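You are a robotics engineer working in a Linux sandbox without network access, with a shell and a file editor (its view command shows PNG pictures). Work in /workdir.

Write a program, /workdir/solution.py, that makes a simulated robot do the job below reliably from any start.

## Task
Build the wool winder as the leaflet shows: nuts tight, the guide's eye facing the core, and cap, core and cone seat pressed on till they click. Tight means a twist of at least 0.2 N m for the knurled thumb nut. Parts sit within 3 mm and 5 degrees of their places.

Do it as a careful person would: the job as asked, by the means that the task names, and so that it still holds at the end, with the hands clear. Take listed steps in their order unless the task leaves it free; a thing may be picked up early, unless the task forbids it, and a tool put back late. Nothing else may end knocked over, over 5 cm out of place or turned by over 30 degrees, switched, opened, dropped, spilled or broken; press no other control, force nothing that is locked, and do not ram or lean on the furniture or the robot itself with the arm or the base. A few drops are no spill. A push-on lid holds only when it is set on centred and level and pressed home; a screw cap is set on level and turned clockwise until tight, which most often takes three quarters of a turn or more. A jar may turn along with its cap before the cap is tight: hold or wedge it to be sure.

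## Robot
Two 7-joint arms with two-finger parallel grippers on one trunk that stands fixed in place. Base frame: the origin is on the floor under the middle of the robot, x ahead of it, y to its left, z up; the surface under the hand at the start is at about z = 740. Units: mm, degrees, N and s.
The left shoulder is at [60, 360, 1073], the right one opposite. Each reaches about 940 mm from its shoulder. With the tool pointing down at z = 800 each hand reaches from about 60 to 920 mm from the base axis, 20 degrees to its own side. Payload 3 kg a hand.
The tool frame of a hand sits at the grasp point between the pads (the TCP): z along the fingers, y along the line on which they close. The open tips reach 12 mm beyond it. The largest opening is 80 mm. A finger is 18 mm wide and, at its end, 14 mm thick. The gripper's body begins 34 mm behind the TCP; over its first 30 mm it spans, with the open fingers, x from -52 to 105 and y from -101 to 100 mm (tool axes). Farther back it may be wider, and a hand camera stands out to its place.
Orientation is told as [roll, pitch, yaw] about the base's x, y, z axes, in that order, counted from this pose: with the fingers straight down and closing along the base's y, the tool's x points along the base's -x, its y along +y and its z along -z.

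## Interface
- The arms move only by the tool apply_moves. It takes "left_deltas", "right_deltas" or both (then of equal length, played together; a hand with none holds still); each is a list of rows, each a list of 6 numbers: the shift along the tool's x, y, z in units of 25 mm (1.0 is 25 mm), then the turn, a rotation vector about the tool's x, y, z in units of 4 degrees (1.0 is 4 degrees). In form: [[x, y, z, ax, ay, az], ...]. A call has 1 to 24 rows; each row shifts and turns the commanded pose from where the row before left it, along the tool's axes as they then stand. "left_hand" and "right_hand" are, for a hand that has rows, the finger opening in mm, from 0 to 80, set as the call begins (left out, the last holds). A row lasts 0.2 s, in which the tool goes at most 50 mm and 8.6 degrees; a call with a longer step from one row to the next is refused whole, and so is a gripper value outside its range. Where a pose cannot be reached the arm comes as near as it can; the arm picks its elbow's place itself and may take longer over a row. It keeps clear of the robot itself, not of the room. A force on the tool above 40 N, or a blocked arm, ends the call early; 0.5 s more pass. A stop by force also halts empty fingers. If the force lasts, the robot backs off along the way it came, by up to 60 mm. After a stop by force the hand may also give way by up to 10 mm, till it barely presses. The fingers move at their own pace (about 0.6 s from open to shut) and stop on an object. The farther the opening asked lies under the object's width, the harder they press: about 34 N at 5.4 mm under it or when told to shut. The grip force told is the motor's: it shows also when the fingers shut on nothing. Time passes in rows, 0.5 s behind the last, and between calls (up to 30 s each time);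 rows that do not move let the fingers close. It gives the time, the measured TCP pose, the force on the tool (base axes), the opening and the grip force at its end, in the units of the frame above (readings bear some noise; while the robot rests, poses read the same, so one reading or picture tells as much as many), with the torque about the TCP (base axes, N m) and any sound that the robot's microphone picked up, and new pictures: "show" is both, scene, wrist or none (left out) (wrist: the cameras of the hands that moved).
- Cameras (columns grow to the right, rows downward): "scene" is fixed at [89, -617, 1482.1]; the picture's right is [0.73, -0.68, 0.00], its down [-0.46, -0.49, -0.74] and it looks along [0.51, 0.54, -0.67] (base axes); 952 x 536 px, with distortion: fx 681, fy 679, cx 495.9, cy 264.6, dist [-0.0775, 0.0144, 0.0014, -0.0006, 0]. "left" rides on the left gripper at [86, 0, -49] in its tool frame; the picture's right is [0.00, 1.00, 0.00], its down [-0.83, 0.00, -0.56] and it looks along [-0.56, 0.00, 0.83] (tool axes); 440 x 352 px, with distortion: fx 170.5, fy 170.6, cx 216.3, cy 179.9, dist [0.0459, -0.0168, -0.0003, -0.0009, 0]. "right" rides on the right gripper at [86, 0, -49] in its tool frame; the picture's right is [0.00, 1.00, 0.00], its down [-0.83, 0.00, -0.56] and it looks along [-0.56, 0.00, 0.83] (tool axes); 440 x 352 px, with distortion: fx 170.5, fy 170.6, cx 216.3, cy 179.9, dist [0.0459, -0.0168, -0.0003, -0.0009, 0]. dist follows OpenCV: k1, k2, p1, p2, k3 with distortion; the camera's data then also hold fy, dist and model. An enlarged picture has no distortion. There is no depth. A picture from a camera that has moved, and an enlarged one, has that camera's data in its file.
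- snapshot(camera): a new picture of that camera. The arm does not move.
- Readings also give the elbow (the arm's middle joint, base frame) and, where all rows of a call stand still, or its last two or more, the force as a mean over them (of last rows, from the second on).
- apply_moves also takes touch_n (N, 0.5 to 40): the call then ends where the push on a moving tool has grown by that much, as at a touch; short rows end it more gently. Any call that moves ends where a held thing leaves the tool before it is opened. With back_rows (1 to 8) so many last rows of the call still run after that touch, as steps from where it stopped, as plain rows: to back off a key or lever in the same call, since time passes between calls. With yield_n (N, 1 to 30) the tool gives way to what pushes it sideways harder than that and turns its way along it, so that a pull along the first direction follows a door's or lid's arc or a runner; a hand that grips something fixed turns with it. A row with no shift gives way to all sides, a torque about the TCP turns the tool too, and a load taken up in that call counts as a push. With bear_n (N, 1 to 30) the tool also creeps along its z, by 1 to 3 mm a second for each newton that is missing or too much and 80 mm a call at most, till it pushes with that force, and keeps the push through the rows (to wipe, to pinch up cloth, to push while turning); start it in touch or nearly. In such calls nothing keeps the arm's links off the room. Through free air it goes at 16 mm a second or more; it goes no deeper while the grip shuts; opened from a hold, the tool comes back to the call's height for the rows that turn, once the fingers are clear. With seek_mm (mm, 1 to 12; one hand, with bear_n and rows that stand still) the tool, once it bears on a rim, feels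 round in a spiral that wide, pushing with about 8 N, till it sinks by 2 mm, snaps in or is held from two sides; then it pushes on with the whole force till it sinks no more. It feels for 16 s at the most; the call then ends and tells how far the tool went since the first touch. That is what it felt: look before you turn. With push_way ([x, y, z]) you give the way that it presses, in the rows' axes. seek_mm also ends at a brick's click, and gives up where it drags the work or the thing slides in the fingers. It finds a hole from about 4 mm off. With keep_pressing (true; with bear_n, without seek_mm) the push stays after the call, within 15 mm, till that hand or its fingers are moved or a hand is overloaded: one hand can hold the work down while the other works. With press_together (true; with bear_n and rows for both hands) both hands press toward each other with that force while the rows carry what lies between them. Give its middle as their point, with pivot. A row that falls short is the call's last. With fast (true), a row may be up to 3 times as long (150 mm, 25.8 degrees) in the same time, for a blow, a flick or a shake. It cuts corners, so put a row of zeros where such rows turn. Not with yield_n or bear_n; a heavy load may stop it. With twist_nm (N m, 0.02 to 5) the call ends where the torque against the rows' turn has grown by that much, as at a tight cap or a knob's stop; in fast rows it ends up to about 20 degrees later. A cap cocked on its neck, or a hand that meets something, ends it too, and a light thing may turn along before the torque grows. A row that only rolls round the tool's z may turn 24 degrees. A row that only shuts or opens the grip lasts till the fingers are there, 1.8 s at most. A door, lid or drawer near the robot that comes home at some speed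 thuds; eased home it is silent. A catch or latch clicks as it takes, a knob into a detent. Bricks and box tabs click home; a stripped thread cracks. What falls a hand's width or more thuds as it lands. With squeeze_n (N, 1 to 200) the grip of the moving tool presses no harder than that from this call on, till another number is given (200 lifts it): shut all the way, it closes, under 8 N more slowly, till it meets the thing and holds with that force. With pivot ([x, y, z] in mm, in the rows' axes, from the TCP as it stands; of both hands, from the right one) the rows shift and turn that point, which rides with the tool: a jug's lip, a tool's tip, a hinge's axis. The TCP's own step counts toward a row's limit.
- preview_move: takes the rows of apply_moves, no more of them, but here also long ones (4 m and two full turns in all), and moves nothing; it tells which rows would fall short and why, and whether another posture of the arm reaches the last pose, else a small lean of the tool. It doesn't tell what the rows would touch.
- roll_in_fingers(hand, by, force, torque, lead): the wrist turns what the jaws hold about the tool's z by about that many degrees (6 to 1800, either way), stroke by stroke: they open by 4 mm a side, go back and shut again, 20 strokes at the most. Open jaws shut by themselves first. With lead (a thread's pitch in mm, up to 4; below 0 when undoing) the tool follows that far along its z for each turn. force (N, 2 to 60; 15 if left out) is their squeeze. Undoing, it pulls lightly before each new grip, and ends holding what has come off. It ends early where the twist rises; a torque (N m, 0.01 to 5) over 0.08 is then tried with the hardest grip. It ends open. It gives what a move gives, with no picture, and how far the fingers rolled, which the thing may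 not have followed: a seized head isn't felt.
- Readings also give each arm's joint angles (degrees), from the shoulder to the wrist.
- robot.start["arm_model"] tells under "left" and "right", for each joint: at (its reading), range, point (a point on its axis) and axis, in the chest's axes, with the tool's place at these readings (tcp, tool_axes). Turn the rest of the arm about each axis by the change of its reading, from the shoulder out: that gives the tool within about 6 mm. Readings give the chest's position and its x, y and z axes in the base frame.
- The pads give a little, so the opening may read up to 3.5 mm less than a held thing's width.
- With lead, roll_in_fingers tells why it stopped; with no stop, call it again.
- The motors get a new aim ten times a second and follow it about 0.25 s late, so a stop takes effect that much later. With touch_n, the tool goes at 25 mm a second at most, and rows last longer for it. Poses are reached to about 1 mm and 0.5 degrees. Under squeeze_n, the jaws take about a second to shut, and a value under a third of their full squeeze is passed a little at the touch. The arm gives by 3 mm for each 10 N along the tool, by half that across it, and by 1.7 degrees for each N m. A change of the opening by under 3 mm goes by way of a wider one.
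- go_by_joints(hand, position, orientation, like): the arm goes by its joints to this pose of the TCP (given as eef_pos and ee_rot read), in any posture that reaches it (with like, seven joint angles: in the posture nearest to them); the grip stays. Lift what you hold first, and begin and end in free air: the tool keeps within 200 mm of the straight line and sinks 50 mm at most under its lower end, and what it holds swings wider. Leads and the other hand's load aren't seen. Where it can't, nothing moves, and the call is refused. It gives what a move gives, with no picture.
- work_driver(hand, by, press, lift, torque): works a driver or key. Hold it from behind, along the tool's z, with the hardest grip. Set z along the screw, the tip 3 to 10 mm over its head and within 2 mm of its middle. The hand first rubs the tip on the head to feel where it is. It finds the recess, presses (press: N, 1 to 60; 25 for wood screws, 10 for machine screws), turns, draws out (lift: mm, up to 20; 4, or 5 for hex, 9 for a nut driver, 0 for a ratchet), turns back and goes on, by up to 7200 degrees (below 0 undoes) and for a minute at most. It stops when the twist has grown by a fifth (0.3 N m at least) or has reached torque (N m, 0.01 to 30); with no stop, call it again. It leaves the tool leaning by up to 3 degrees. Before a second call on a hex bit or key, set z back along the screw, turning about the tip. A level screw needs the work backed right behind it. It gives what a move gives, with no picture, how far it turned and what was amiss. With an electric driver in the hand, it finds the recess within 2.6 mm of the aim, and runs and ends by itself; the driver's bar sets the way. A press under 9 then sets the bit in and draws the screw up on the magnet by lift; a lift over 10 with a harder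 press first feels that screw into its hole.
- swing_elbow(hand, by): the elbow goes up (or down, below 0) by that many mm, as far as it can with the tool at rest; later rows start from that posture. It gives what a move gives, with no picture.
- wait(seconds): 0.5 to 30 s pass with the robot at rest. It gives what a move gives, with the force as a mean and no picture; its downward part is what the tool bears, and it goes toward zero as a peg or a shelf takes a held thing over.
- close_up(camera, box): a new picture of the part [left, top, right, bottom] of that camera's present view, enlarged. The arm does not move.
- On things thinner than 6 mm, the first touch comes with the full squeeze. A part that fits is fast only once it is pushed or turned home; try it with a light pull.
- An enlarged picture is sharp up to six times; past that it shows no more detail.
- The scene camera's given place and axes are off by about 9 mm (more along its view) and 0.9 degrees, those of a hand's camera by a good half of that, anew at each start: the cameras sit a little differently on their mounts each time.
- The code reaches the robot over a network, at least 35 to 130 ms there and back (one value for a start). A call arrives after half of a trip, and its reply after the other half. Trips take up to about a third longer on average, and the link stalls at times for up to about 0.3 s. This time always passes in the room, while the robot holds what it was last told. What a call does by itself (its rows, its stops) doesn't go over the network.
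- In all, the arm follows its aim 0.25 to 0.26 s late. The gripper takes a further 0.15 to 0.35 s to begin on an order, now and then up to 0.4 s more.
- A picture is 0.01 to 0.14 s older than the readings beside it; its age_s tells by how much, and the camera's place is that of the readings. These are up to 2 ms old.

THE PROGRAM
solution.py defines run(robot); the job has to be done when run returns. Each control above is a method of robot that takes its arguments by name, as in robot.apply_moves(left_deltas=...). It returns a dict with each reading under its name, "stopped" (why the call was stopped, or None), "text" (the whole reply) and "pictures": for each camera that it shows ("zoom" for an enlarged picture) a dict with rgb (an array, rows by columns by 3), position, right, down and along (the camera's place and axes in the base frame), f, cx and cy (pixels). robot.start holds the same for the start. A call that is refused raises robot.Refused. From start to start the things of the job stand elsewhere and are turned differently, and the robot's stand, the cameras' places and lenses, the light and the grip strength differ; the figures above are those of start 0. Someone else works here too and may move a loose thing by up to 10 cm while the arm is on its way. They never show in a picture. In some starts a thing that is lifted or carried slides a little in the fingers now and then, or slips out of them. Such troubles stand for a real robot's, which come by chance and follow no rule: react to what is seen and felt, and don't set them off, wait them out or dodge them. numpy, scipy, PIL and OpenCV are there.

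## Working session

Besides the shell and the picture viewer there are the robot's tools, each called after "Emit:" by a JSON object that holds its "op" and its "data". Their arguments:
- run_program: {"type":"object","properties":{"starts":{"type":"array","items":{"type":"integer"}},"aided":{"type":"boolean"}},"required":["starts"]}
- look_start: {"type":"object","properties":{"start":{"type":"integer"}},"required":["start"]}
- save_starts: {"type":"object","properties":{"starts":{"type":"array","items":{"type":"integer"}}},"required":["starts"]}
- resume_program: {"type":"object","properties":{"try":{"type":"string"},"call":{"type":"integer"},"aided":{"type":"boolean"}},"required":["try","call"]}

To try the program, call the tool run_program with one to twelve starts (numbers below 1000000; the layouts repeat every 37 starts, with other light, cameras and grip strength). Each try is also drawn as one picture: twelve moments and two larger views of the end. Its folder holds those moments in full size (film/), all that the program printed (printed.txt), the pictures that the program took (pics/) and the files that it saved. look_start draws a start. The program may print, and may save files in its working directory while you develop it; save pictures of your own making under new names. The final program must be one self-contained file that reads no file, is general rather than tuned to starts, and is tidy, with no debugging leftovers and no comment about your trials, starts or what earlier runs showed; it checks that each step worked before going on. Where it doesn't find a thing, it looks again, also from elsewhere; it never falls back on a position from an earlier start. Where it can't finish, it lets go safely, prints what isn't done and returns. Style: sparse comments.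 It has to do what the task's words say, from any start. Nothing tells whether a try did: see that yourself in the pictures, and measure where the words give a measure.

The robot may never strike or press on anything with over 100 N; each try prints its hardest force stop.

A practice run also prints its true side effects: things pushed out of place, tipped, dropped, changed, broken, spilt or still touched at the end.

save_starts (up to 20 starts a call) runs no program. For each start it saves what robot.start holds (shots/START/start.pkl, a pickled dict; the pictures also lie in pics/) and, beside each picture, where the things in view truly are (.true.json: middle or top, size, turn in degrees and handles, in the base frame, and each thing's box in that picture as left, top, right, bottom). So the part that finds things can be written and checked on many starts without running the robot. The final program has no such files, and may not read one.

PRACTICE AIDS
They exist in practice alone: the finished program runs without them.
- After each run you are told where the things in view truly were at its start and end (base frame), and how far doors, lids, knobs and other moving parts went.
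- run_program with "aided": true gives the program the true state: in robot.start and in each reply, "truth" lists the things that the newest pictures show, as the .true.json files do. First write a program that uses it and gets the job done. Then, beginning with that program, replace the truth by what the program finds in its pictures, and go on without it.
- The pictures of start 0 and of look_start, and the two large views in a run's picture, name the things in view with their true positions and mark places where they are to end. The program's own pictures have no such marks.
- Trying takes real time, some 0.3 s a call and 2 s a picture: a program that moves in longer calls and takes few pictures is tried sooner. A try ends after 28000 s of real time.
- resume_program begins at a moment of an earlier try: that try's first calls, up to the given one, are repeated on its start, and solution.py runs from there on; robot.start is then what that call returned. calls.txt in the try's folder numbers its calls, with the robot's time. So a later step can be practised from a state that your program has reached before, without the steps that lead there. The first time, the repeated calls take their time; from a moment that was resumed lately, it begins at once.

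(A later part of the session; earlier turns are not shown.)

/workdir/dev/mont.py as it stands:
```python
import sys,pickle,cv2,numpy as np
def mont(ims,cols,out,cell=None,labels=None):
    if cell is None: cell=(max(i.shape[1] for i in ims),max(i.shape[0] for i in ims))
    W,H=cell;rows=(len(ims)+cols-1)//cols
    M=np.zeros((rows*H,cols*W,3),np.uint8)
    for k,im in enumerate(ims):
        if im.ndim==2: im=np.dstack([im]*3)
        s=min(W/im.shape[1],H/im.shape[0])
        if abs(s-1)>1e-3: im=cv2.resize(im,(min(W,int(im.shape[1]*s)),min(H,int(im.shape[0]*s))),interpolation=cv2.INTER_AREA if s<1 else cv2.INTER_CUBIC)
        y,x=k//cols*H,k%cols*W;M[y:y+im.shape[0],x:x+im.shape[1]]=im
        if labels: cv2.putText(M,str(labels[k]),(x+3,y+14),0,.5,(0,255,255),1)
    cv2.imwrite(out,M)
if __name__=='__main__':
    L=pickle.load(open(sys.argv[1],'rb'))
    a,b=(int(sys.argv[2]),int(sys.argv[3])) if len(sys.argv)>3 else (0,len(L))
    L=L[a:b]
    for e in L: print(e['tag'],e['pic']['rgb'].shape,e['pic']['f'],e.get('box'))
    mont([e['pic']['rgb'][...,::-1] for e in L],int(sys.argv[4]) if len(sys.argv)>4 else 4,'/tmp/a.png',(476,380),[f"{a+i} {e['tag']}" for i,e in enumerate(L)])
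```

Emit:
{"op": "run_program", "data": {"starts": [0,1,3,7,8,11,12,14,15,16,17,18], "aided": true}}

```text
start 0: the program ran to its end; ended at 7 s after 24 calls; force stops 0; side effects: none; picture: runs/007_start0/film.png
truly, at the start (base frame, mm): large white gear middle [430.0, 245.0, 762.0], turned -146.0 degrees; yellow gear middle [503.0, 477.0, 751.0], turned -173.0 degrees; small orange gear middle [550.0, 392.0, 762.0], turned 109.0 degrees; black spacer middle [791.0, 124.0, 752.0], turned 10.0 degrees; black spacer middle [890.0, 301.0, 752.0], turned 110.0 degrees; gear cover middle [706.0, 398.0, 757.0], turned -85.0 degrees; red crank middle [758.0, -74.0, 764.0], turned 139.0 degrees; black platter middle [901.0, -265.0, 760.0], turned 169.0 degrees; yarn guide middle [757.0, -300.0, 807.0], turned 0.0 degrees; white tension disc middle [653.0, -179.0, 744.0], turned 98.0 degrees; white tension disc middle [492.0, -204.0, 744.0], turned 118.0 degrees; tension spring middle [845.0, -305.0, 749.0], turned 80.0 degrees; black axle cap middle [681.0, -277.0, 748.0], turned 93.0 degrees; teal core middle [526.0, -337.0, 781.0], turned -83.0 degrees; knurled thumb nut middle [760.0, 74.0, 748.0], turned -101.0 degrees; knurled thumb nut middle [579.0, 310.0, 748.0], turned 135.0 degrees
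truly, at the end (base frame, mm): large white gear middle [430.0, 245.0, 762.0], turned -146.0 degrees; yellow gear middle [503.0, 477.0, 751.0], turned -173.0 degrees; small orange gear middle [550.0, 392.0, 762.0], turned 109.0 degrees; black spacer middle [791.0, 124.0, 752.0], turned 10.0 degrees; black spacer middle [890.0, 301.0, 752.0], turned 110.0 degrees; gear cover middle [706.0, 398.0, 757.0], turned -85.0 degrees; red crank middle [758.0, -74.0, 764.0], turned 139.0 degrees; black platter middle [901.0, -265.0, 760.0], turned 169.0 degrees; yarn guide middle [757.0, -300.0, 807.0], turned 0.0 degrees; white tension disc middle [653.0, -179.0, 744.0], turned 98.0 degrees; white tension disc middle [492.0, -204.0, 744.0], turned 118.0 degrees; tension spring middle [845.0, -305.0, 749.0], turned 80.0 degrees; black axle cap middle [681.0, -277.0, 748.0], turned 93.0 degrees; teal core middle [526.0, -337.0, 781.0], turned -83.0 degrees; knurled thumb nut middle [760.0, 74.0, 748.0], turned -101.0 degrees; knurled thumb nut middle [579.0, 310.0, 748.0], turned 135.0 degrees
None False
None False
19.548895835876465 19:48:20
left 360 0 0 19 left hand would fall short: row 10, 11, 12, 13, 14, 15, 16, 17, 18, 19 (row 10: the arm is stretched; short by 11.0 mm and 0.0 degrees; no clear posture reaches the last pose from here)
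left 360 0 25 19 left hand would fall short: row 16, 17, 18, 19 (row 16: the arm is stretched; short by 4.0 mm and 0.0 degrees; no clear posture reaches the last pose from here)
left 360 -170 45 20 left hand would fall short: row 19, 20 (row 19: the arm is stretched; short by 4.0 mm and 0.0 degrees; no clear posture reaches the last pose from here)
left 0 0 0 19 left hand would fall short: row 10, 11, 12, 13, 14, 15, 16, 17, 18, 19 (row 10: the arm is stretched; short by 10.0 mm and 0.0 degrees; no clear posture reaches the last pose from here)
left 0 0 25 19 left hand would fall short: row 16, 17, 18, 19 (row 16: the arm is stretched; short by 3.0 mm and 0.0 degrees; no clear posture reaches the last pose from here)
left 0 -170 45 20 left hand would fall short: row 19, 20 (row 19: the arm is stretched; short by 4.0 mm and 0.0 degrees; no clear posture reaches the last pose from here)
right 360 0 0 19 right hand would fall short: row 10, 11, 12, 13, 14, 15, 16, 17, 18, 19 (row 10: the arm is stretched; short by 12.0 mm and 0.0 degrees; no clear posture reaches the last pose from here)
right 360 0 25 19 right hand would fall short: row 16, 17, 18, 19 (row 16: the arm is stretched; short by 3.0 mm and 0.0 degrees; no clear posture reaches the last pose from here)
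right 360 -170 45 20 right hand would fall short: row 19, 20 (row 19: the arm is stretched; short by 4.0 mm and 0.0 degrees; no clear posture reaches the last pose from here)
right 0 0 0 19 right hand would fall short: row 10, 11, 12, 13, 14, 15, 16, 17, 18, 19 (row 10: the arm is stretched; short by 11.0 mm and 0.0 degrees; no clear posture reaches the last pose from here)
right 0 0 25 19 right hand would fall short: row 16, 17, 18, 19 (row 16: the arm is stretched; short by 3.0 mm and 0.0 degrees; no clear posture reaches the last pose from here)
right 0 -170 45 20 right hand would fall short: row 20 (row 20: the arm is stretched; short by 12.0 mm and 0.0 degrees; no clear posture reaches the last pose from here)

start 1: the program ran to its end; ended at 7 s after 12 calls; force stops 0; side effects: none; picture: runs/007_start1/film.png
truly, at the start (base frame, mm): large white gear middle [445.0, 249.0, 762.0], turned -23.0 degrees; yellow gear middle [565.0, 291.0, 751.0], turned -160.0 degrees; small orange gear middle [599.0, 447.0, 762.0], turned -118.0 degrees; black spacer middle [463.0, 96.0, 752.0], turned -35.0 degrees; black spacer middle [548.0, 170.0, 752.0], turned -86.0 degrees; gear cover middle [751.0, 302.0, 757.0], turned -87.0 degrees; red crank middle [533.0, -538.0, 764.0], turned 108.0 degrees; black platter middle [545.0, -289.0, 760.0], turned 172.0 degrees; yarn guide middle [760.0, -408.0, 807.0], turned 6.0 degrees; white tension disc middle [908.0, -364.0, 744.0], turned -149.0 degrees; white tension disc middle [474.0, -170.0, 744.0], turned 32.0 degrees; tension spring middle [651.0, -416.0, 749.0], turned -43.0 degrees; black axle cap middle [762.0, 13.0, 748.0], turned 115.0 degrees; teal core middle [674.0, -290.0, 781.0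], turned -89.0 degrees; knurled thumb nut middle [668.0, 286.0, 748.0], turned 4.0 degrees; knurled thumb nut middle [728.0, -118.0, 748.0], turned -99.0 degrees
truly, at the end (base frame, mm): large white gear middle [445.0, 249.0, 762.0], turned -23.0 degrees; yellow gear middle [565.0, 291.0, 751.0], turned -160.0 degrees; small orange gear middle [599.0, 447.0, 762.0], turned -118.0 degrees; black spacer middle [463.0, 96.0, 752.0], turned -35.0 degrees; black spacer middle [548.0, 170.0, 752.0], turned -86.0 degrees; gear cover middle [751.0, 302.0, 757.0], turned -87.0 degrees; red crank middle [533.0, -538.0, 764.0], turned 108.0 degrees; black platter middle [545.0, -289.0, 760.0], turned 172.0 degrees; yarn guide middle [760.0, -408.0, 807.0], turned 6.0 degrees; white tension disc middle [908.0, -364.0, 744.0], turned -149.0 degrees; white tension disc middle [474.0, -170.0, 744.0], turned 32.0 degrees; tension spring middle [651.0, -416.0, 749.0], turned -43.0 degrees; black axle cap middle [762.0, 13.0, 748.0], turned 115.0 degrees; teal core middle [674.0, -290.0, 781.0], turned -89.0 degrees; knurled thumb nut middle [668.0, 286.0, 748.0], turned 4.0 degrees; knurled thumb nut middle [728.0, -118.0, 748.0], turned -99.0 degrees
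None False
None False
26.141252279281616 19:47:09

start 3: the program ran to its end; ended at 6 s after 12 calls; force stops 0; side effects: none; picture: runs/007_start3/film.png
truly, at the start (base frame, mm): large white gear middle [744.0, 240.0, 762.0], turned 151.0 degrees; yellow gear middle [546.0, 447.0, 751.0], turned -30.0 degrees; small orange gear middle [603.0, 521.0, 762.0], turned 108.0 degrees; black spacer middle [680.0, 405.0, 752.0], turned -13.0 degrees; black spacer middle [608.0, 474.0, 752.0], turned -73.0 degrees; gear cover middle [767.0, 439.0, 757.0], turned -92.0 degrees; red crank middle [613.0, -21.0, 773.0], turned -144.0 degrees; black platter middle [469.0, -110.0, 760.0], turned 140.0 degrees; yarn guide middle [761.0, -176.0, 807.0], turned -2.0 degrees; white tension disc middle [545.0, -100.0, 744.0], turned 67.0 degrees; white tension disc middle [419.0, -6.0, 744.0], turned 141.0 degrees; tension spring middle [721.0, 15.0, 749.0], turned 134.0 degrees; black axle cap middle [617.0, -83.0, 748.0], turned 5.0 degrees; teal core middle [450.0, 65.0, 781.0], turned -66.0 degrees; knurled thumb nut middle [414.0, 279.0, 748.0], turned 30.0 degrees; knurled thumb nut middle [626.0, 419.0, 748.0], turned -29.0 degrees
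truly, at the end (base frame, mm): large white gear middle [744.0, 240.0, 762.0], turned 151.0 degrees; yellow gear middle [546.0, 447.0, 751.0], turned -30.0 degrees; small orange gear middle [603.0, 521.0, 762.0], turned 108.0 degrees; black spacer middle [680.0, 405.0, 752.0], turned -13.0 degrees; black spacer middle [608.0, 474.0, 752.0], turned -73.0 degrees; gear cover middle [767.0, 439.0, 757.0], turned -92.0 degrees; red crank middle [613.0, -21.0, 773.0], turned -144.0 degrees; black platter middle [469.0, -110.0, 760.0], turned 140.0 degrees; yarn guide middle [761.0, -176.0, 807.0], turned -2.0 degrees; white tension disc middle [545.0, -100.0, 744.0], turned 67.0 degrees; white tension disc middle [419.0, -6.0, 744.0], turned 141.0 degrees; tension spring middle [721.0, 15.0, 749.0], turned 134.0 degrees; black axle cap middle [617.0, -83.0, 748.0], turned 5.0 degrees; teal core middle [450.0, 65.0, 781.0], turned -66.0 degrees; knurled thumb nut middle [414.0, 279.0, 748.0], turned 30.0 degrees; knurled thumb nut middle [626.0, 419.0, 748.0], turned -29.0 degrees
None False
None False
20.421865940093994 19:47:45

start 7: the program ran to its end; ended at 6 s after 12 calls; force stops 0; side effects: none; picture: runs/007_start7/film.png
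truly, at the start (base frame, mm): large white gear middle [524.0, 405.0, 762.0], turned 164.0 degrees; yellow gear middle [810.0, 432.0, 751.0], turned -40.0 degrees; small orange gear middle [750.0, 89.0, 762.0], turned -172.0 degrees; black spacer middle [672.0, 184.0, 752.0], turned 9.0 degrees; black spacer middle [457.0, 184.0, 752.0], turned -65.0 degrees; gear cover middle [760.0, 247.0, 757.0], turned -88.0 degrees; red crank middle [666.0, -290.0, 757.0], turned 69.0 degrees; black platter middle [482.0, -117.0, 760.0], turned -78.0 degrees; yarn guide middle [741.0, -422.0, 807.0], turned -1.0 degrees; white tension disc middle [888.0, -324.0, 744.0], turned -121.0 degrees; white tension disc middle [804.0, -417.0, 744.0], turned 176.0 degrees; tension spring middle [811.0, -334.0, 749.0], turned 135.0 degrees; black axle cap middle [465.0, -265.0, 748.0], turned -40.0 degrees; teal core middle [610.0, -310.0, 781.0], turned 97.0 degrees; knurled thumb nut middle [686.0, 279.0, 748.0], turned 20.0 degrees; knurled thumb nut middle [475.0, -36.0, 748.0], turned -146.0 degrees
truly, at the end (base frame, mm): large white gear middle [524.0, 405.0, 762.0], turned 164.0 degrees; yellow gear middle [810.0, 432.0, 751.0], turned -40.0 degrees; small orange gear middle [750.0, 89.0, 762.0], turned -172.0 degrees; black spacer middle [672.0, 184.0, 752.0], turned 9.0 degrees; black spacer middle [457.0, 184.0, 752.0], turned -65.0 degrees; gear cover middle [760.0, 247.0, 757.0], turned -88.0 degrees; red crank middle [666.0, -290.0, 757.0], turned 69.0 degrees; black platter middle [482.0, -117.0, 760.0], turned -78.0 degrees; yarn guide middle [741.0, -422.0, 807.0], turned -1.0 degrees; white tension disc middle [888.0, -324.0, 744.0], turned -121.0 degrees;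 white tension disc middle [804.0, -417.0, 744.0], turned 176.0 degrees; tension spring middle [811.0, -334.0, 749.0], turned 135.0 degrees; teal core middle [610.0, -310.0, 781.0], turned 97.0 degrees; knurled thumb nut middle [686.0, 279.0, 748.0], turned 20.0 degrees; knurled thumb nut middle [475.0, -36.0, 748.0], turned -146.0 degrees; knurled thumb nut middle [784.0, 20.0, 748.0], turned -20.0 degrees
None False
None False
18.28736901283264 19:48:16

start 8: the program ran to its end; ended at 5 s after 12 calls; force stops 0; side effects: none; picture: runs/007_start8/film.png
truly, at the start (base frame, mm): large white gear middle [537.0, 337.0, 762.0], turned 177.0 degrees; yellow gear middle [509.0, 446.0, 751.0], turned -15.0 degrees; small orange gear middle [668.0, 464.0, 762.0], turned -89.0 degrees; black spacer middle [889.0, 360.0, 752.0], turned -37.0 degrees; black spacer middle [686.0, 329.0, 752.0], turned -151.0 degrees; gear cover middle [762.0, 406.0, 757.0], turned -92.0 degrees; red crank middle [702.0, -197.0, 753.0], turned -47.0 degrees; black platter middle [896.0, -359.0, 760.0], turned 3.0 degrees; yarn guide middle [795.0, -313.0, 807.0], turned 9.0 degrees; white tension disc middle [771.0, -17.0, 744.0], turned 93.0 degrees; white tension disc middle [833.0, -80.0, 744.0], turned -31.0 degrees; tension spring middle [561.0, -169.0, 749.0], turned 5.0 degrees; black axle cap middle [756.0, -91.0, 748.0], turned 57.0 degrees; teal core middle [893.0, -174.0, 781.0], turned -37.0 degrees; knurled thumb nut middle [754.0, 194.0, 748.0], turned 170.0 degrees; knurled thumb nut middle [838.0, 34.0, 748.0], turned 156.0 degrees
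truly, at the end (base frame, mm): large white gear middle [537.0, 337.0, 762.0], turned 177.0 degrees; yellow gear middle [509.0, 446.0, 751.0], turned -15.0 degrees; small orange gear middle [668.0, 464.0, 762.0], turned -89.0 degrees; black spacer middle [889.0, 360.0, 752.0], turned -37.0 degrees; black spacer middle [686.0, 329.0, 752.0], turned -151.0 degrees; gear cover middle [762.0, 406.0, 757.0], turned -92.0 degrees; red crank middle [702.0, -197.0, 753.0], turned -47.0 degrees; black platter middle [896.0, -359.0, 760.0], turned 3.0 degrees; yarn guide middle [795.0, -313.0, 807.0], turned 9.0 degrees; white tension disc middle [771.0, -17.0, 744.0], turned 93.0 degrees; white tension disc middle [833.0, -80.0, 744.0], turned -31.0 degrees; tension spring middle [561.0, -169.0, 749.0], turned 5.0 degrees; black axle cap middle [756.0, -91.0, 748.0], turned 57.0 degrees; teal core middle [893.0, -174.0, 781.0], turned -37.0 degrees; knurled thumb nut middle [754.0, 194.0, 748.0], turned 170.0 degrees; knurled thumb nut middle [838.0, 34.0, 748.0], turned 156.0 degrees
None False
None False
17.806156158447266 19:47:40

start 11: the program ran to its end; ended at 7 s after 12 calls; force stops 0; side effects: none; picture: runs/007_start11/film.png
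truly, at the start (base frame, mm): large white gear middle [503.0, 470.0, 762.0], turned -135.0 degrees; yellow gear middle [484.0, 355.0, 751.0], turned -30.0 degrees; small orange gear middle [807.0, 532.0, 762.0], turned 59.0 degrees; black spacer middle [605.0, 428.0, 752.0], turned 141.0 degrees; black spacer middle [592.0, 549.0, 752.0], turned 12.0 degrees; gear cover middle [787.0, 369.0, 757.0], turned -89.0 degrees; red crank middle [454.0, 78.0, 764.0], turned -92.0 degrees; black platter middle [808.0, -349.0, 760.0], turned 110.0 degrees; yarn guide middle [688.0, -235.0, 807.0], turned -25.0 degrees; white tension disc middle [727.0, 27.0, 744.0], turned 82.0 degrees; white tension disc middle [536.0, -165.0, 744.0], turned 8.0 degrees; tension spring middle [517.0, -239.0, 749.0], turned -141.0 degrees; black axle cap middle [722.0, 159.0, 748.0], turned 87.0 degrees; teal core middle [645.0, -352.0, 781.0], turned -118.0 degrees; knurled thumb nut middle [486.0, -123.0, 748.0], turned 63.0 degrees; knurled thumb nut middle [752.0, 208.0, 748.0], turned 160.0 degrees
truly, at the end (base frame, mm): large white gear middle [503.0, 470.0, 762.0], turned -135.0 degrees; small orange gear middle [807.0, 532.0, 762.0], turned 59.0 degrees; black spacer middle [605.0, 428.0, 752.0], turned 141.0 degrees; black spacer middle [592.0, 549.0, 752.0], turned 12.0 degrees; gear cover middle [787.0, 369.0, 757.0], turned -89.0 degrees; red crank middle [454.0, 78.0, 764.0], turned -92.0 degrees; black platter middle [808.0, -349.0, 760.0], turned 110.0 degrees; yarn guide middle [688.0, -235.0, 807.0], turned -25.0 degrees; white tension disc middle [727.0, 27.0, 744.0], turned 82.0 degrees; white tension disc middle [536.0, -165.0, 744.0], turned 8.0 degrees; tension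 spring middle [517.0, -239.0, 749.0], turned -141.0 degrees; black axle cap middle [722.0, 159.0, 748.0], turned 87.0 degrees; teal core middle [645.0, -352.0, 781.0], turned -118.0 degrees; knurled thumb nut middle [486.0, -123.0, 748.0], turned 63.0 degrees; knurled thumb nut middle [752.0, 208.0, 748.0], turned 160.0 degrees; knurled thumb nut middle [700.0, 306.0, 748.0], turned 134.0 degrees
None False
None False
20.79608392715454 19:48:21

start 12: the program ran to its end; ended at 5 s after 12 calls; force stops 0; side effects: none; picture: runs/007_start12/film.png
truly, at the start (base frame, mm): large white gear middle [458.0, 522.0, 762.0], turned 55.0 degrees; yellow gear middle [612.0, 589.0, 751.0], turned 33.0 degrees; small orange gear middle [532.0, 319.0, 762.0], turned 154.0 degrees; black spacer middle [478.0, 63.0, 752.0], turned -114.0 degrees; black spacer middle [471.0, 200.0, 752.0], turned -175.0 degrees; gear cover middle [760.0, 333.0, 757.0], turned -91.0 degrees; red crank middle [408.0, -51.0, 764.0], turned 46.0 degrees; black platter middle [609.0, -204.0, 760.0], turned -37.0 degrees; yarn guide middle [740.0, -308.0, 807.0], turned 3.0 degrees; white tension disc middle [545.0, -386.0, 744.0], turned -62.0 degrees; white tension disc middle [772.0, 22.0, 744.0], turned 40.0 degrees; tension spring middle [711.0, -207.0, 757.0], turned -33.0 degrees; black axle cap middle [747.0, 74.0, 748.0], turned 82.0 degrees; teal core middle [938.0, -230.0, 781.0], turned 87.0 degrees; knurled thumb nut middle [379.0, 200.0, 748.0], turned -174.0 degrees; knurled thumb nut middle [710.0, 169.0, 748.0], turned -18.0 degrees
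truly, at the end (base frame, mm): large white gear middle [458.0, 522.0, 762.0], turned 55.0 degrees; yellow gear middle [612.0, 589.0, 751.0], turned 33.0 degrees; small orange gear middle [532.0, 319.0, 762.0], turned 154.0 degrees; black spacer middle [478.0, 63.0, 752.0], turned -114.0 degrees; black spacer middle [471.0, 200.0, 752.0], turned -175.0 degrees; gear cover middle [760.0, 333.0, 757.0], turned -91.0 degrees; red crank middle [408.0, -51.0, 764.0], turned 46.0 degrees; black platter middle [609.0, -204.0, 760.0], turned -37.0 degrees; yarn guide middle [740.0, -308.0, 807.0], turned 3.0 degrees; white tension disc middle [545.0, -386.0, 744.0], turned -62.0 degrees; white tension disc middle [772.0, 22.0, 744.0], turned 40.0 degrees; tension spring middle [711.0, -207.0, 757.0], turned -33.0 degrees; black axle cap middle [747.0, 74.0, 748.0], turned 82.0 degrees; teal core middle [938.0, -230.0, 781.0], turned 87.0 degrees; knurled thumb nut middle [379.0, 200.0, 748.0], turned -174.0 degrees; knurled thumb nut middle [710.0, 169.0, 748.0], turned -18.0 degrees
None False
None False
21.57033681869507 19:47:04

start 14: the program ran to its end; ended at 5 s after 12 calls; force stops 0; side effects: none; picture: runs/007_start14/film.png
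truly, at the start (base frame, mm): large white gear middle [936.0, 287.0, 762.0], turned 98.0 degrees; yellow gear middle [471.0, 344.0, 751.0], turned -85.0 degrees; small orange gear middle [651.0, 364.0, 762.0], turned -145.0 degrees; black spacer middle [489.0, 178.0, 752.0], turned 98.0 degrees; black spacer middle [888.0, 391.0, 752.0], turned -131.0 degrees; gear cover middle [795.0, 262.0, 757.0], turned -90.0 degrees; red crank middle [770.0, -232.0, 764.0], turned 123.0 degrees; black platter middle [525.0, -86.0, 760.0], turned 103.0 degrees; yarn guide middle [846.0, -373.0, 807.0], turned 0.0 degrees; white tension disc middle [776.0, -425.0, 744.0], turned 16.0 degrees; white tension disc middle [524.0, -224.0, 744.0], turned -50.0 degrees; tension spring middle [826.0, -138.0, 749.0], turned -165.0 degrees; black axle cap middle [692.0, -248.0, 748.0], turned -155.0 degrees; teal core middle [685.0, -321.0, 781.0], turned 88.0 degrees; knurled thumb nut middle [716.0, 282.0, 748.0], turned 47.0 degrees; knurled thumb nut middle [775.0, -62.0, 748.0], turned 38.0 degrees
truly, at the end (base frame, mm): large white gear middle [936.0, 287.0, 762.0], turned 98.0 degrees; yellow gear middle [471.0, 344.0, 751.0], turned -85.0 degrees; small orange gear middle [651.0, 364.0, 762.0], turned -145.0 degrees; black spacer middle [489.0, 178.0, 752.0], turned 98.0 degrees; black spacer middle [888.0, 391.0, 752.0], turned -131.0 degrees; gear cover middle [795.0, 262.0, 757.0], turned -90.0 degrees; red crank middle [770.0, -232.0, 764.0], turned 123.0 degrees; black platter middle [525.0, -86.0, 760.0], turned 103.0 degrees; yarn guide middle [846.0, -373.0, 807.0], turned 0.0 degrees; white tension disc middle [776.0, -425.0, 744.0], turned 16.0 degrees; white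 tension disc middle [524.0, -224.0, 744.0], turned -50.0 degrees; tension spring middle [826.0, -138.0, 749.0], turned -165.0 degrees; black axle cap middle [692.0, -248.0, 748.0], turned -155.0 degrees; teal core middle [685.0, -321.0, 781.0], turned 88.0 degrees; knurled thumb nut middle [716.0, 282.0, 748.0], turned 47.0 degrees; knurled thumb nut middle [775.0, -62.0, 748.0], turned 38.0 degrees
None False
None False
19.52260732650757 19:47:44

start 15: the program ran to its end; ended at 5 s after 12 calls; force stops 0; side effects: none; picture: runs/007_start15/film.png
truly, at the start (base frame, mm): large white gear middle [627.0, 265.0, 762.0], turned -88.0 degrees; yellow gear middle [679.0, 476.0, 751.0], turned -164.0 degrees; small orange gear middle [508.0, 273.0, 762.0], turned -125.0 degrees; black spacer middle [507.0, 147.0, 752.0], turned 113.0 degrees; black spacer middle [680.0, 389.0, 752.0], turned 135.0 degrees; gear cover middle [789.0, 275.0, 757.0], turned -94.0 degrees; red crank middle [516.0, -392.0, 764.0], turned 61.0 degrees; black platter middle [765.0, -56.0, 760.0], turned 25.0 degrees; yarn guide middle [694.0, -416.0, 807.0], turned -12.0 degrees; white tension disc middle [817.0, -144.0, 744.0], turned -121.0 degrees; white tension disc middle [528.0, -161.0, 744.0], turned -72.0 degrees; tension spring middle [931.0, -242.0, 749.0], turned -130.0 degrees; black axle cap middle [744.0, 49.0, 748.0], turned 150.0 degrees; teal core middle [471.0, 8.0, 781.0], turned -158.0 degrees; knurled thumb nut middle [794.0, 15.0, 748.0], turned -54.0 degrees; knurled thumb nut middle [816.0, 119.0, 748.0], turned -136.0 degrees
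truly, at the end (base frame, mm): large white gear middle [627.0, 265.0, 762.0], turned -88.0 degrees; yellow gear middle [679.0, 476.0, 751.0], turned -164.0 degrees; small orange gear middle [508.0, 273.0, 762.0], turned -125.0 degrees; black spacer middle [507.0, 147.0, 752.0], turned 113.0 degrees; black spacer middle [680.0, 389.0, 752.0], turned 135.0 degrees; gear cover middle [789.0, 275.0, 757.0], turned -94.0 degrees; red crank middle [516.0, -392.0, 764.0], turned 61.0 degrees; black platter middle [765.0, -56.0, 760.0], turned 25.0 degrees; yarn guide middle [694.0, -416.0, 807.0], turned -12.0 degrees; white tension disc middle [817.0, -144.0, 744.0], turned -121.0 degrees; white tension disc middle [528.0, -161.0, 744.0], turned -72.0 degrees; tension spring middle [931.0, -242.0, 749.0], turned -130.0 degrees; black axle cap middle [744.0, 49.0, 748.0], turned 150.0 degrees; teal core middle [471.0, 8.0, 781.0], turned -158.0 degrees; knurled thumb nut middle [794.0, 15.0, 748.0], turned -54.0 degrees; knurled thumb nut middle [816.0, 119.0, 748.0], turned -136.0 degrees
None False
None False
22.15329909324646 19:47:06

start 16: the program ran to its end; ended at 5 s after 12 calls; force stops 0; side effects: none; picture: runs/007_start16/film.png
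truly, at the start (base frame, mm): large white gear middle [530.0, 310.0, 762.0], turned -96.0 degrees; yellow gear middle [624.0, 292.0, 751.0], turned -16.0 degrees; small orange gear middle [494.0, 526.0, 762.0], turned -25.0 degrees; black spacer middle [740.0, 43.0, 752.0], turned -106.0 degrees; black spacer middle [484.0, 435.0, 752.0], turned 61.0 degrees; gear cover middle [720.0, 301.0, 757.0], turned -79.0 degrees; red crank middle [585.0, -214.0, 764.0], turned -78.0 degrees; black platter middle [380.0, -236.0, 760.0], turned -118.0 degrees; yarn guide middle [725.0, -286.0, 807.0], turned -8.0 degrees; white tension disc middle [704.0, -400.0, 744.0], turned -122.0 degrees; white tension disc middle [842.0, -259.0, 744.0], turned 136.0 degrees; tension spring middle [457.0, -65.0, 749.0], turned -49.0 degrees; black axle cap middle [774.0, 145.0, 748.0], turned -129.0 degrees; teal core middle [474.0, -292.0, 781.0], turned -33.0 degrees; knurled thumb nut middle [443.0, 17.0, 748.0], turned 136.0 degrees; knurled thumb nut middle [649.0, -169.0, 748.0], turned 24.0 degrees
truly, at the end (base frame, mm): large white gear middle [530.0, 310.0, 762.0], turned -96.0 degrees; yellow gear middle [624.0, 292.0, 751.0], turned -16.0 degrees; small orange gear middle [494.0, 526.0, 762.0], turned -25.0 degrees; black spacer middle [740.0, 43.0, 752.0], turned -106.0 degrees; gear cover middle [720.0, 301.0, 757.0], turned -79.0 degrees; red crank middle [585.0, -214.0, 764.0], turned -78.0 degrees; black platter middle [380.0, -236.0, 760.0], turned -118.0 degrees; yarn guide middle [725.0, -286.0, 807.0], turned -8.0 degrees; white tension disc middle [704.0, -400.0, 744.0], turned -122.0 degrees; white tension disc middle [842.0, -259.0, 744.0], turned 136.0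 degrees; tension spring middle [457.0, -65.0, 749.0], turned -49.0 degrees; black axle cap middle [774.0, 145.0, 748.0], turned -129.0 degrees; teal core middle [474.0, -292.0, 781.0], turned -33.0 degrees; knurled thumb nut middle [443.0, 17.0, 748.0], turned 136.0 degrees; knurled thumb nut middle [649.0, -169.0, 748.0], turned 24.0 degrees; knurled thumb nut middle [700.0, 94.0, 748.0], turned 131.0 degrees
None False
None False
16.70566177368164 19:48:16

start 17: the program ran to its end; ended at 5 s after 12 calls; force stops 0; side effects: none; picture: runs/007_start17/film.png
truly, at the start (base frame, mm): large white gear middle [463.0, 7.0, 762.0], turned 89.0 degrees; yellow gear middle [438.0, 207.0, 751.0], turned -113.0 degrees; small orange gear middle [627.0, 207.0, 762.0], turned -27.0 degrees; black spacer middle [764.0, 89.0, 752.0], turned 18.0 degrees; black spacer middle [566.0, 391.0, 752.0], turned 95.0 degrees; gear cover middle [716.0, 277.0, 757.0], turned -76.0 degrees; red crank middle [832.0, -345.0, 764.0], turned 33.0 degrees; black platter middle [521.0, -282.0, 760.0], turned 16.0 degrees; yarn guide middle [689.0, -392.0, 807.0], turned -18.0 degrees; white tension disc middle [552.0, -400.0, 744.0], turned 171.0 degrees; white tension disc middle [406.0, -228.0, 744.0], turned 0.0 degrees; tension spring middle [708.0, -76.0, 749.0], turned 161.0 degrees; black axle cap middle [710.0, 7.0, 748.0], turned -80.0 degrees; teal core middle [726.0, -149.0, 781.0], turned -153.0 degrees; knurled thumb nut middle [713.0, 56.0, 748.0], turned 129.0 degrees; knurled thumb nut middle [483.0, -151.0, 748.0], turned 142.0 degrees
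truly, at the end (base frame, mm): large white gear middle [463.0, 7.0, 762.0], turned 89.0 degrees; yellow gear middle [438.0, 207.0, 751.0], turned -113.0 degrees; small orange gear middle [627.0, 207.0, 762.0], turned -27.0 degrees; black spacer middle [764.0, 89.0, 752.0], turned 18.0 degrees; black spacer middle [566.0, 391.0, 752.0], turned 95.0 degrees; gear cover middle [716.0, 277.0, 757.0], turned -76.0 degrees; red crank middle [832.0, -345.0, 764.0], turned 33.0 degrees; black platter middle [521.0, -282.0, 760.0], turned 16.0 degrees; yarn guide middle [689.0, -392.0, 807.0], turned -18.0 degrees; white tension disc middle [552.0, -400.0, 744.0], turned 171.0 degrees; white tension disc middle [406.0, -228.0, 744.0], turned 0.0 degrees; tension spring middle [708.0, -76.0, 749.0], turned 161.0 degrees; black axle cap middle [710.0, 7.0, 748.0], turned -80.0 degrees; teal core middle [726.0, -149.0, 781.0], turned -153.0 degrees; knurled thumb nut middle [713.0, 56.0, 748.0], turned 129.0 degrees; knurled thumb nut middle [483.0, -151.0, 748.0], turned 142.0 degrees
None False
None False
18.782671451568604 19:47:42

start 18: the program ran to its end; ended at 6 s after 12 calls; force stops 0; side effects: none; picture: runs/007_start18/film.png
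truly, at the start (base frame, mm): large white gear middle [439.0, 252.0, 762.0], turned 66.0 degrees; yellow gear middle [613.0, 272.0, 751.0], turned 134.0 degrees; small orange gear middle [710.0, 65.0, 762.0], turned 24.0 degrees; black spacer middle [895.0, 277.0, 752.0], turned -132.0 degrees; black spacer middle [525.0, 375.0, 752.0], turned -123.0 degrees; gear cover middle [760.0, 283.0, 757.0], turned -88.0 degrees; red crank middle [651.0, -321.0, 764.0], turned -164.0 degrees; black platter middle [359.0, -378.0, 760.0], turned -150.0 degrees; yarn guide middle [793.0, -421.0, 807.0], turned 0.0 degrees; white tension disc middle [728.0, -98.0, 744.0], turned 45.0 degrees; white tension disc middle [787.0, -192.0, 744.0], turned -65.0 degrees; tension spring middle [733.0, -148.0, 749.0], turned 37.0 degrees; black axle cap middle [701.0, 10.0, 748.0], turned 68.0 degrees; teal core middle [677.0, -437.0, 781.0], turned 146.0 degrees; knurled thumb nut middle [750.0, 2.0, 748.0], turned 33.0 degrees; knurled thumb nut middle [798.0, -53.0, 748.0], turned -169.0 degrees
truly, at the end (base frame, mm): large white gear middle [439.0, 252.0, 762.0], turned 66.0 degrees; yellow gear middle [613.0, 272.0, 751.0], turned 134.0 degrees; small orange gear middle [710.0, 65.0, 762.0], turned 24.0 degrees; black spacer middle [895.0, 277.0, 752.0], turned -132.0 degrees; black spacer middle [525.0, 375.0, 752.0], turned -123.0 degrees; gear cover middle [760.0, 283.0, 757.0], turned -88.0 degrees; red crank middle [651.0, -321.0, 764.0], turned -164.0 degrees; black platter middle [359.0, -378.0, 760.0], turned -150.0 degrees; yarn guide middle [793.0, -421.0, 807.0], turned 0.0 degrees; white tension disc middle [728.0, -98.0, 744.0], turned 45.0 degrees; white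 tension disc middle [787.0, -192.0, 744.0], turned -65.0 degrees; tension spring middle [733.0, -148.0, 749.0], turned 37.0 degrees; black axle cap middle [701.0, 10.0, 748.0], turned 68.0 degrees; teal core middle [677.0, -437.0, 781.0], turned 146.0 degrees; knurled thumb nut middle [750.0, 2.0, 748.0], turned 33.0 degrees; knurled thumb nut middle [798.0, -53.0, 748.0], turned -169.0 degrees
None False
None False
24.431303024291992 19:47:08
```

```bash
cd /workdir/dev; cat > t.py <<'EOF'
import pickle
from mont import *
ims=[];lab=[]
for s in(12,14,3):
    L=pickle.load(open(f'/workdir/runs/007_start{s}/log.pkl','rb'))
    for i in(1,0,3,2,5,4,7,6): ims.append(L[i]['pic']['rgb'][::-1,::-1,::-1]);lab.append(f'{s}:{i}')
mont(ims,4,'/tmp/a.png',(440,352),lab)
EOF
python3 t.py
```

```text
(no output)
```

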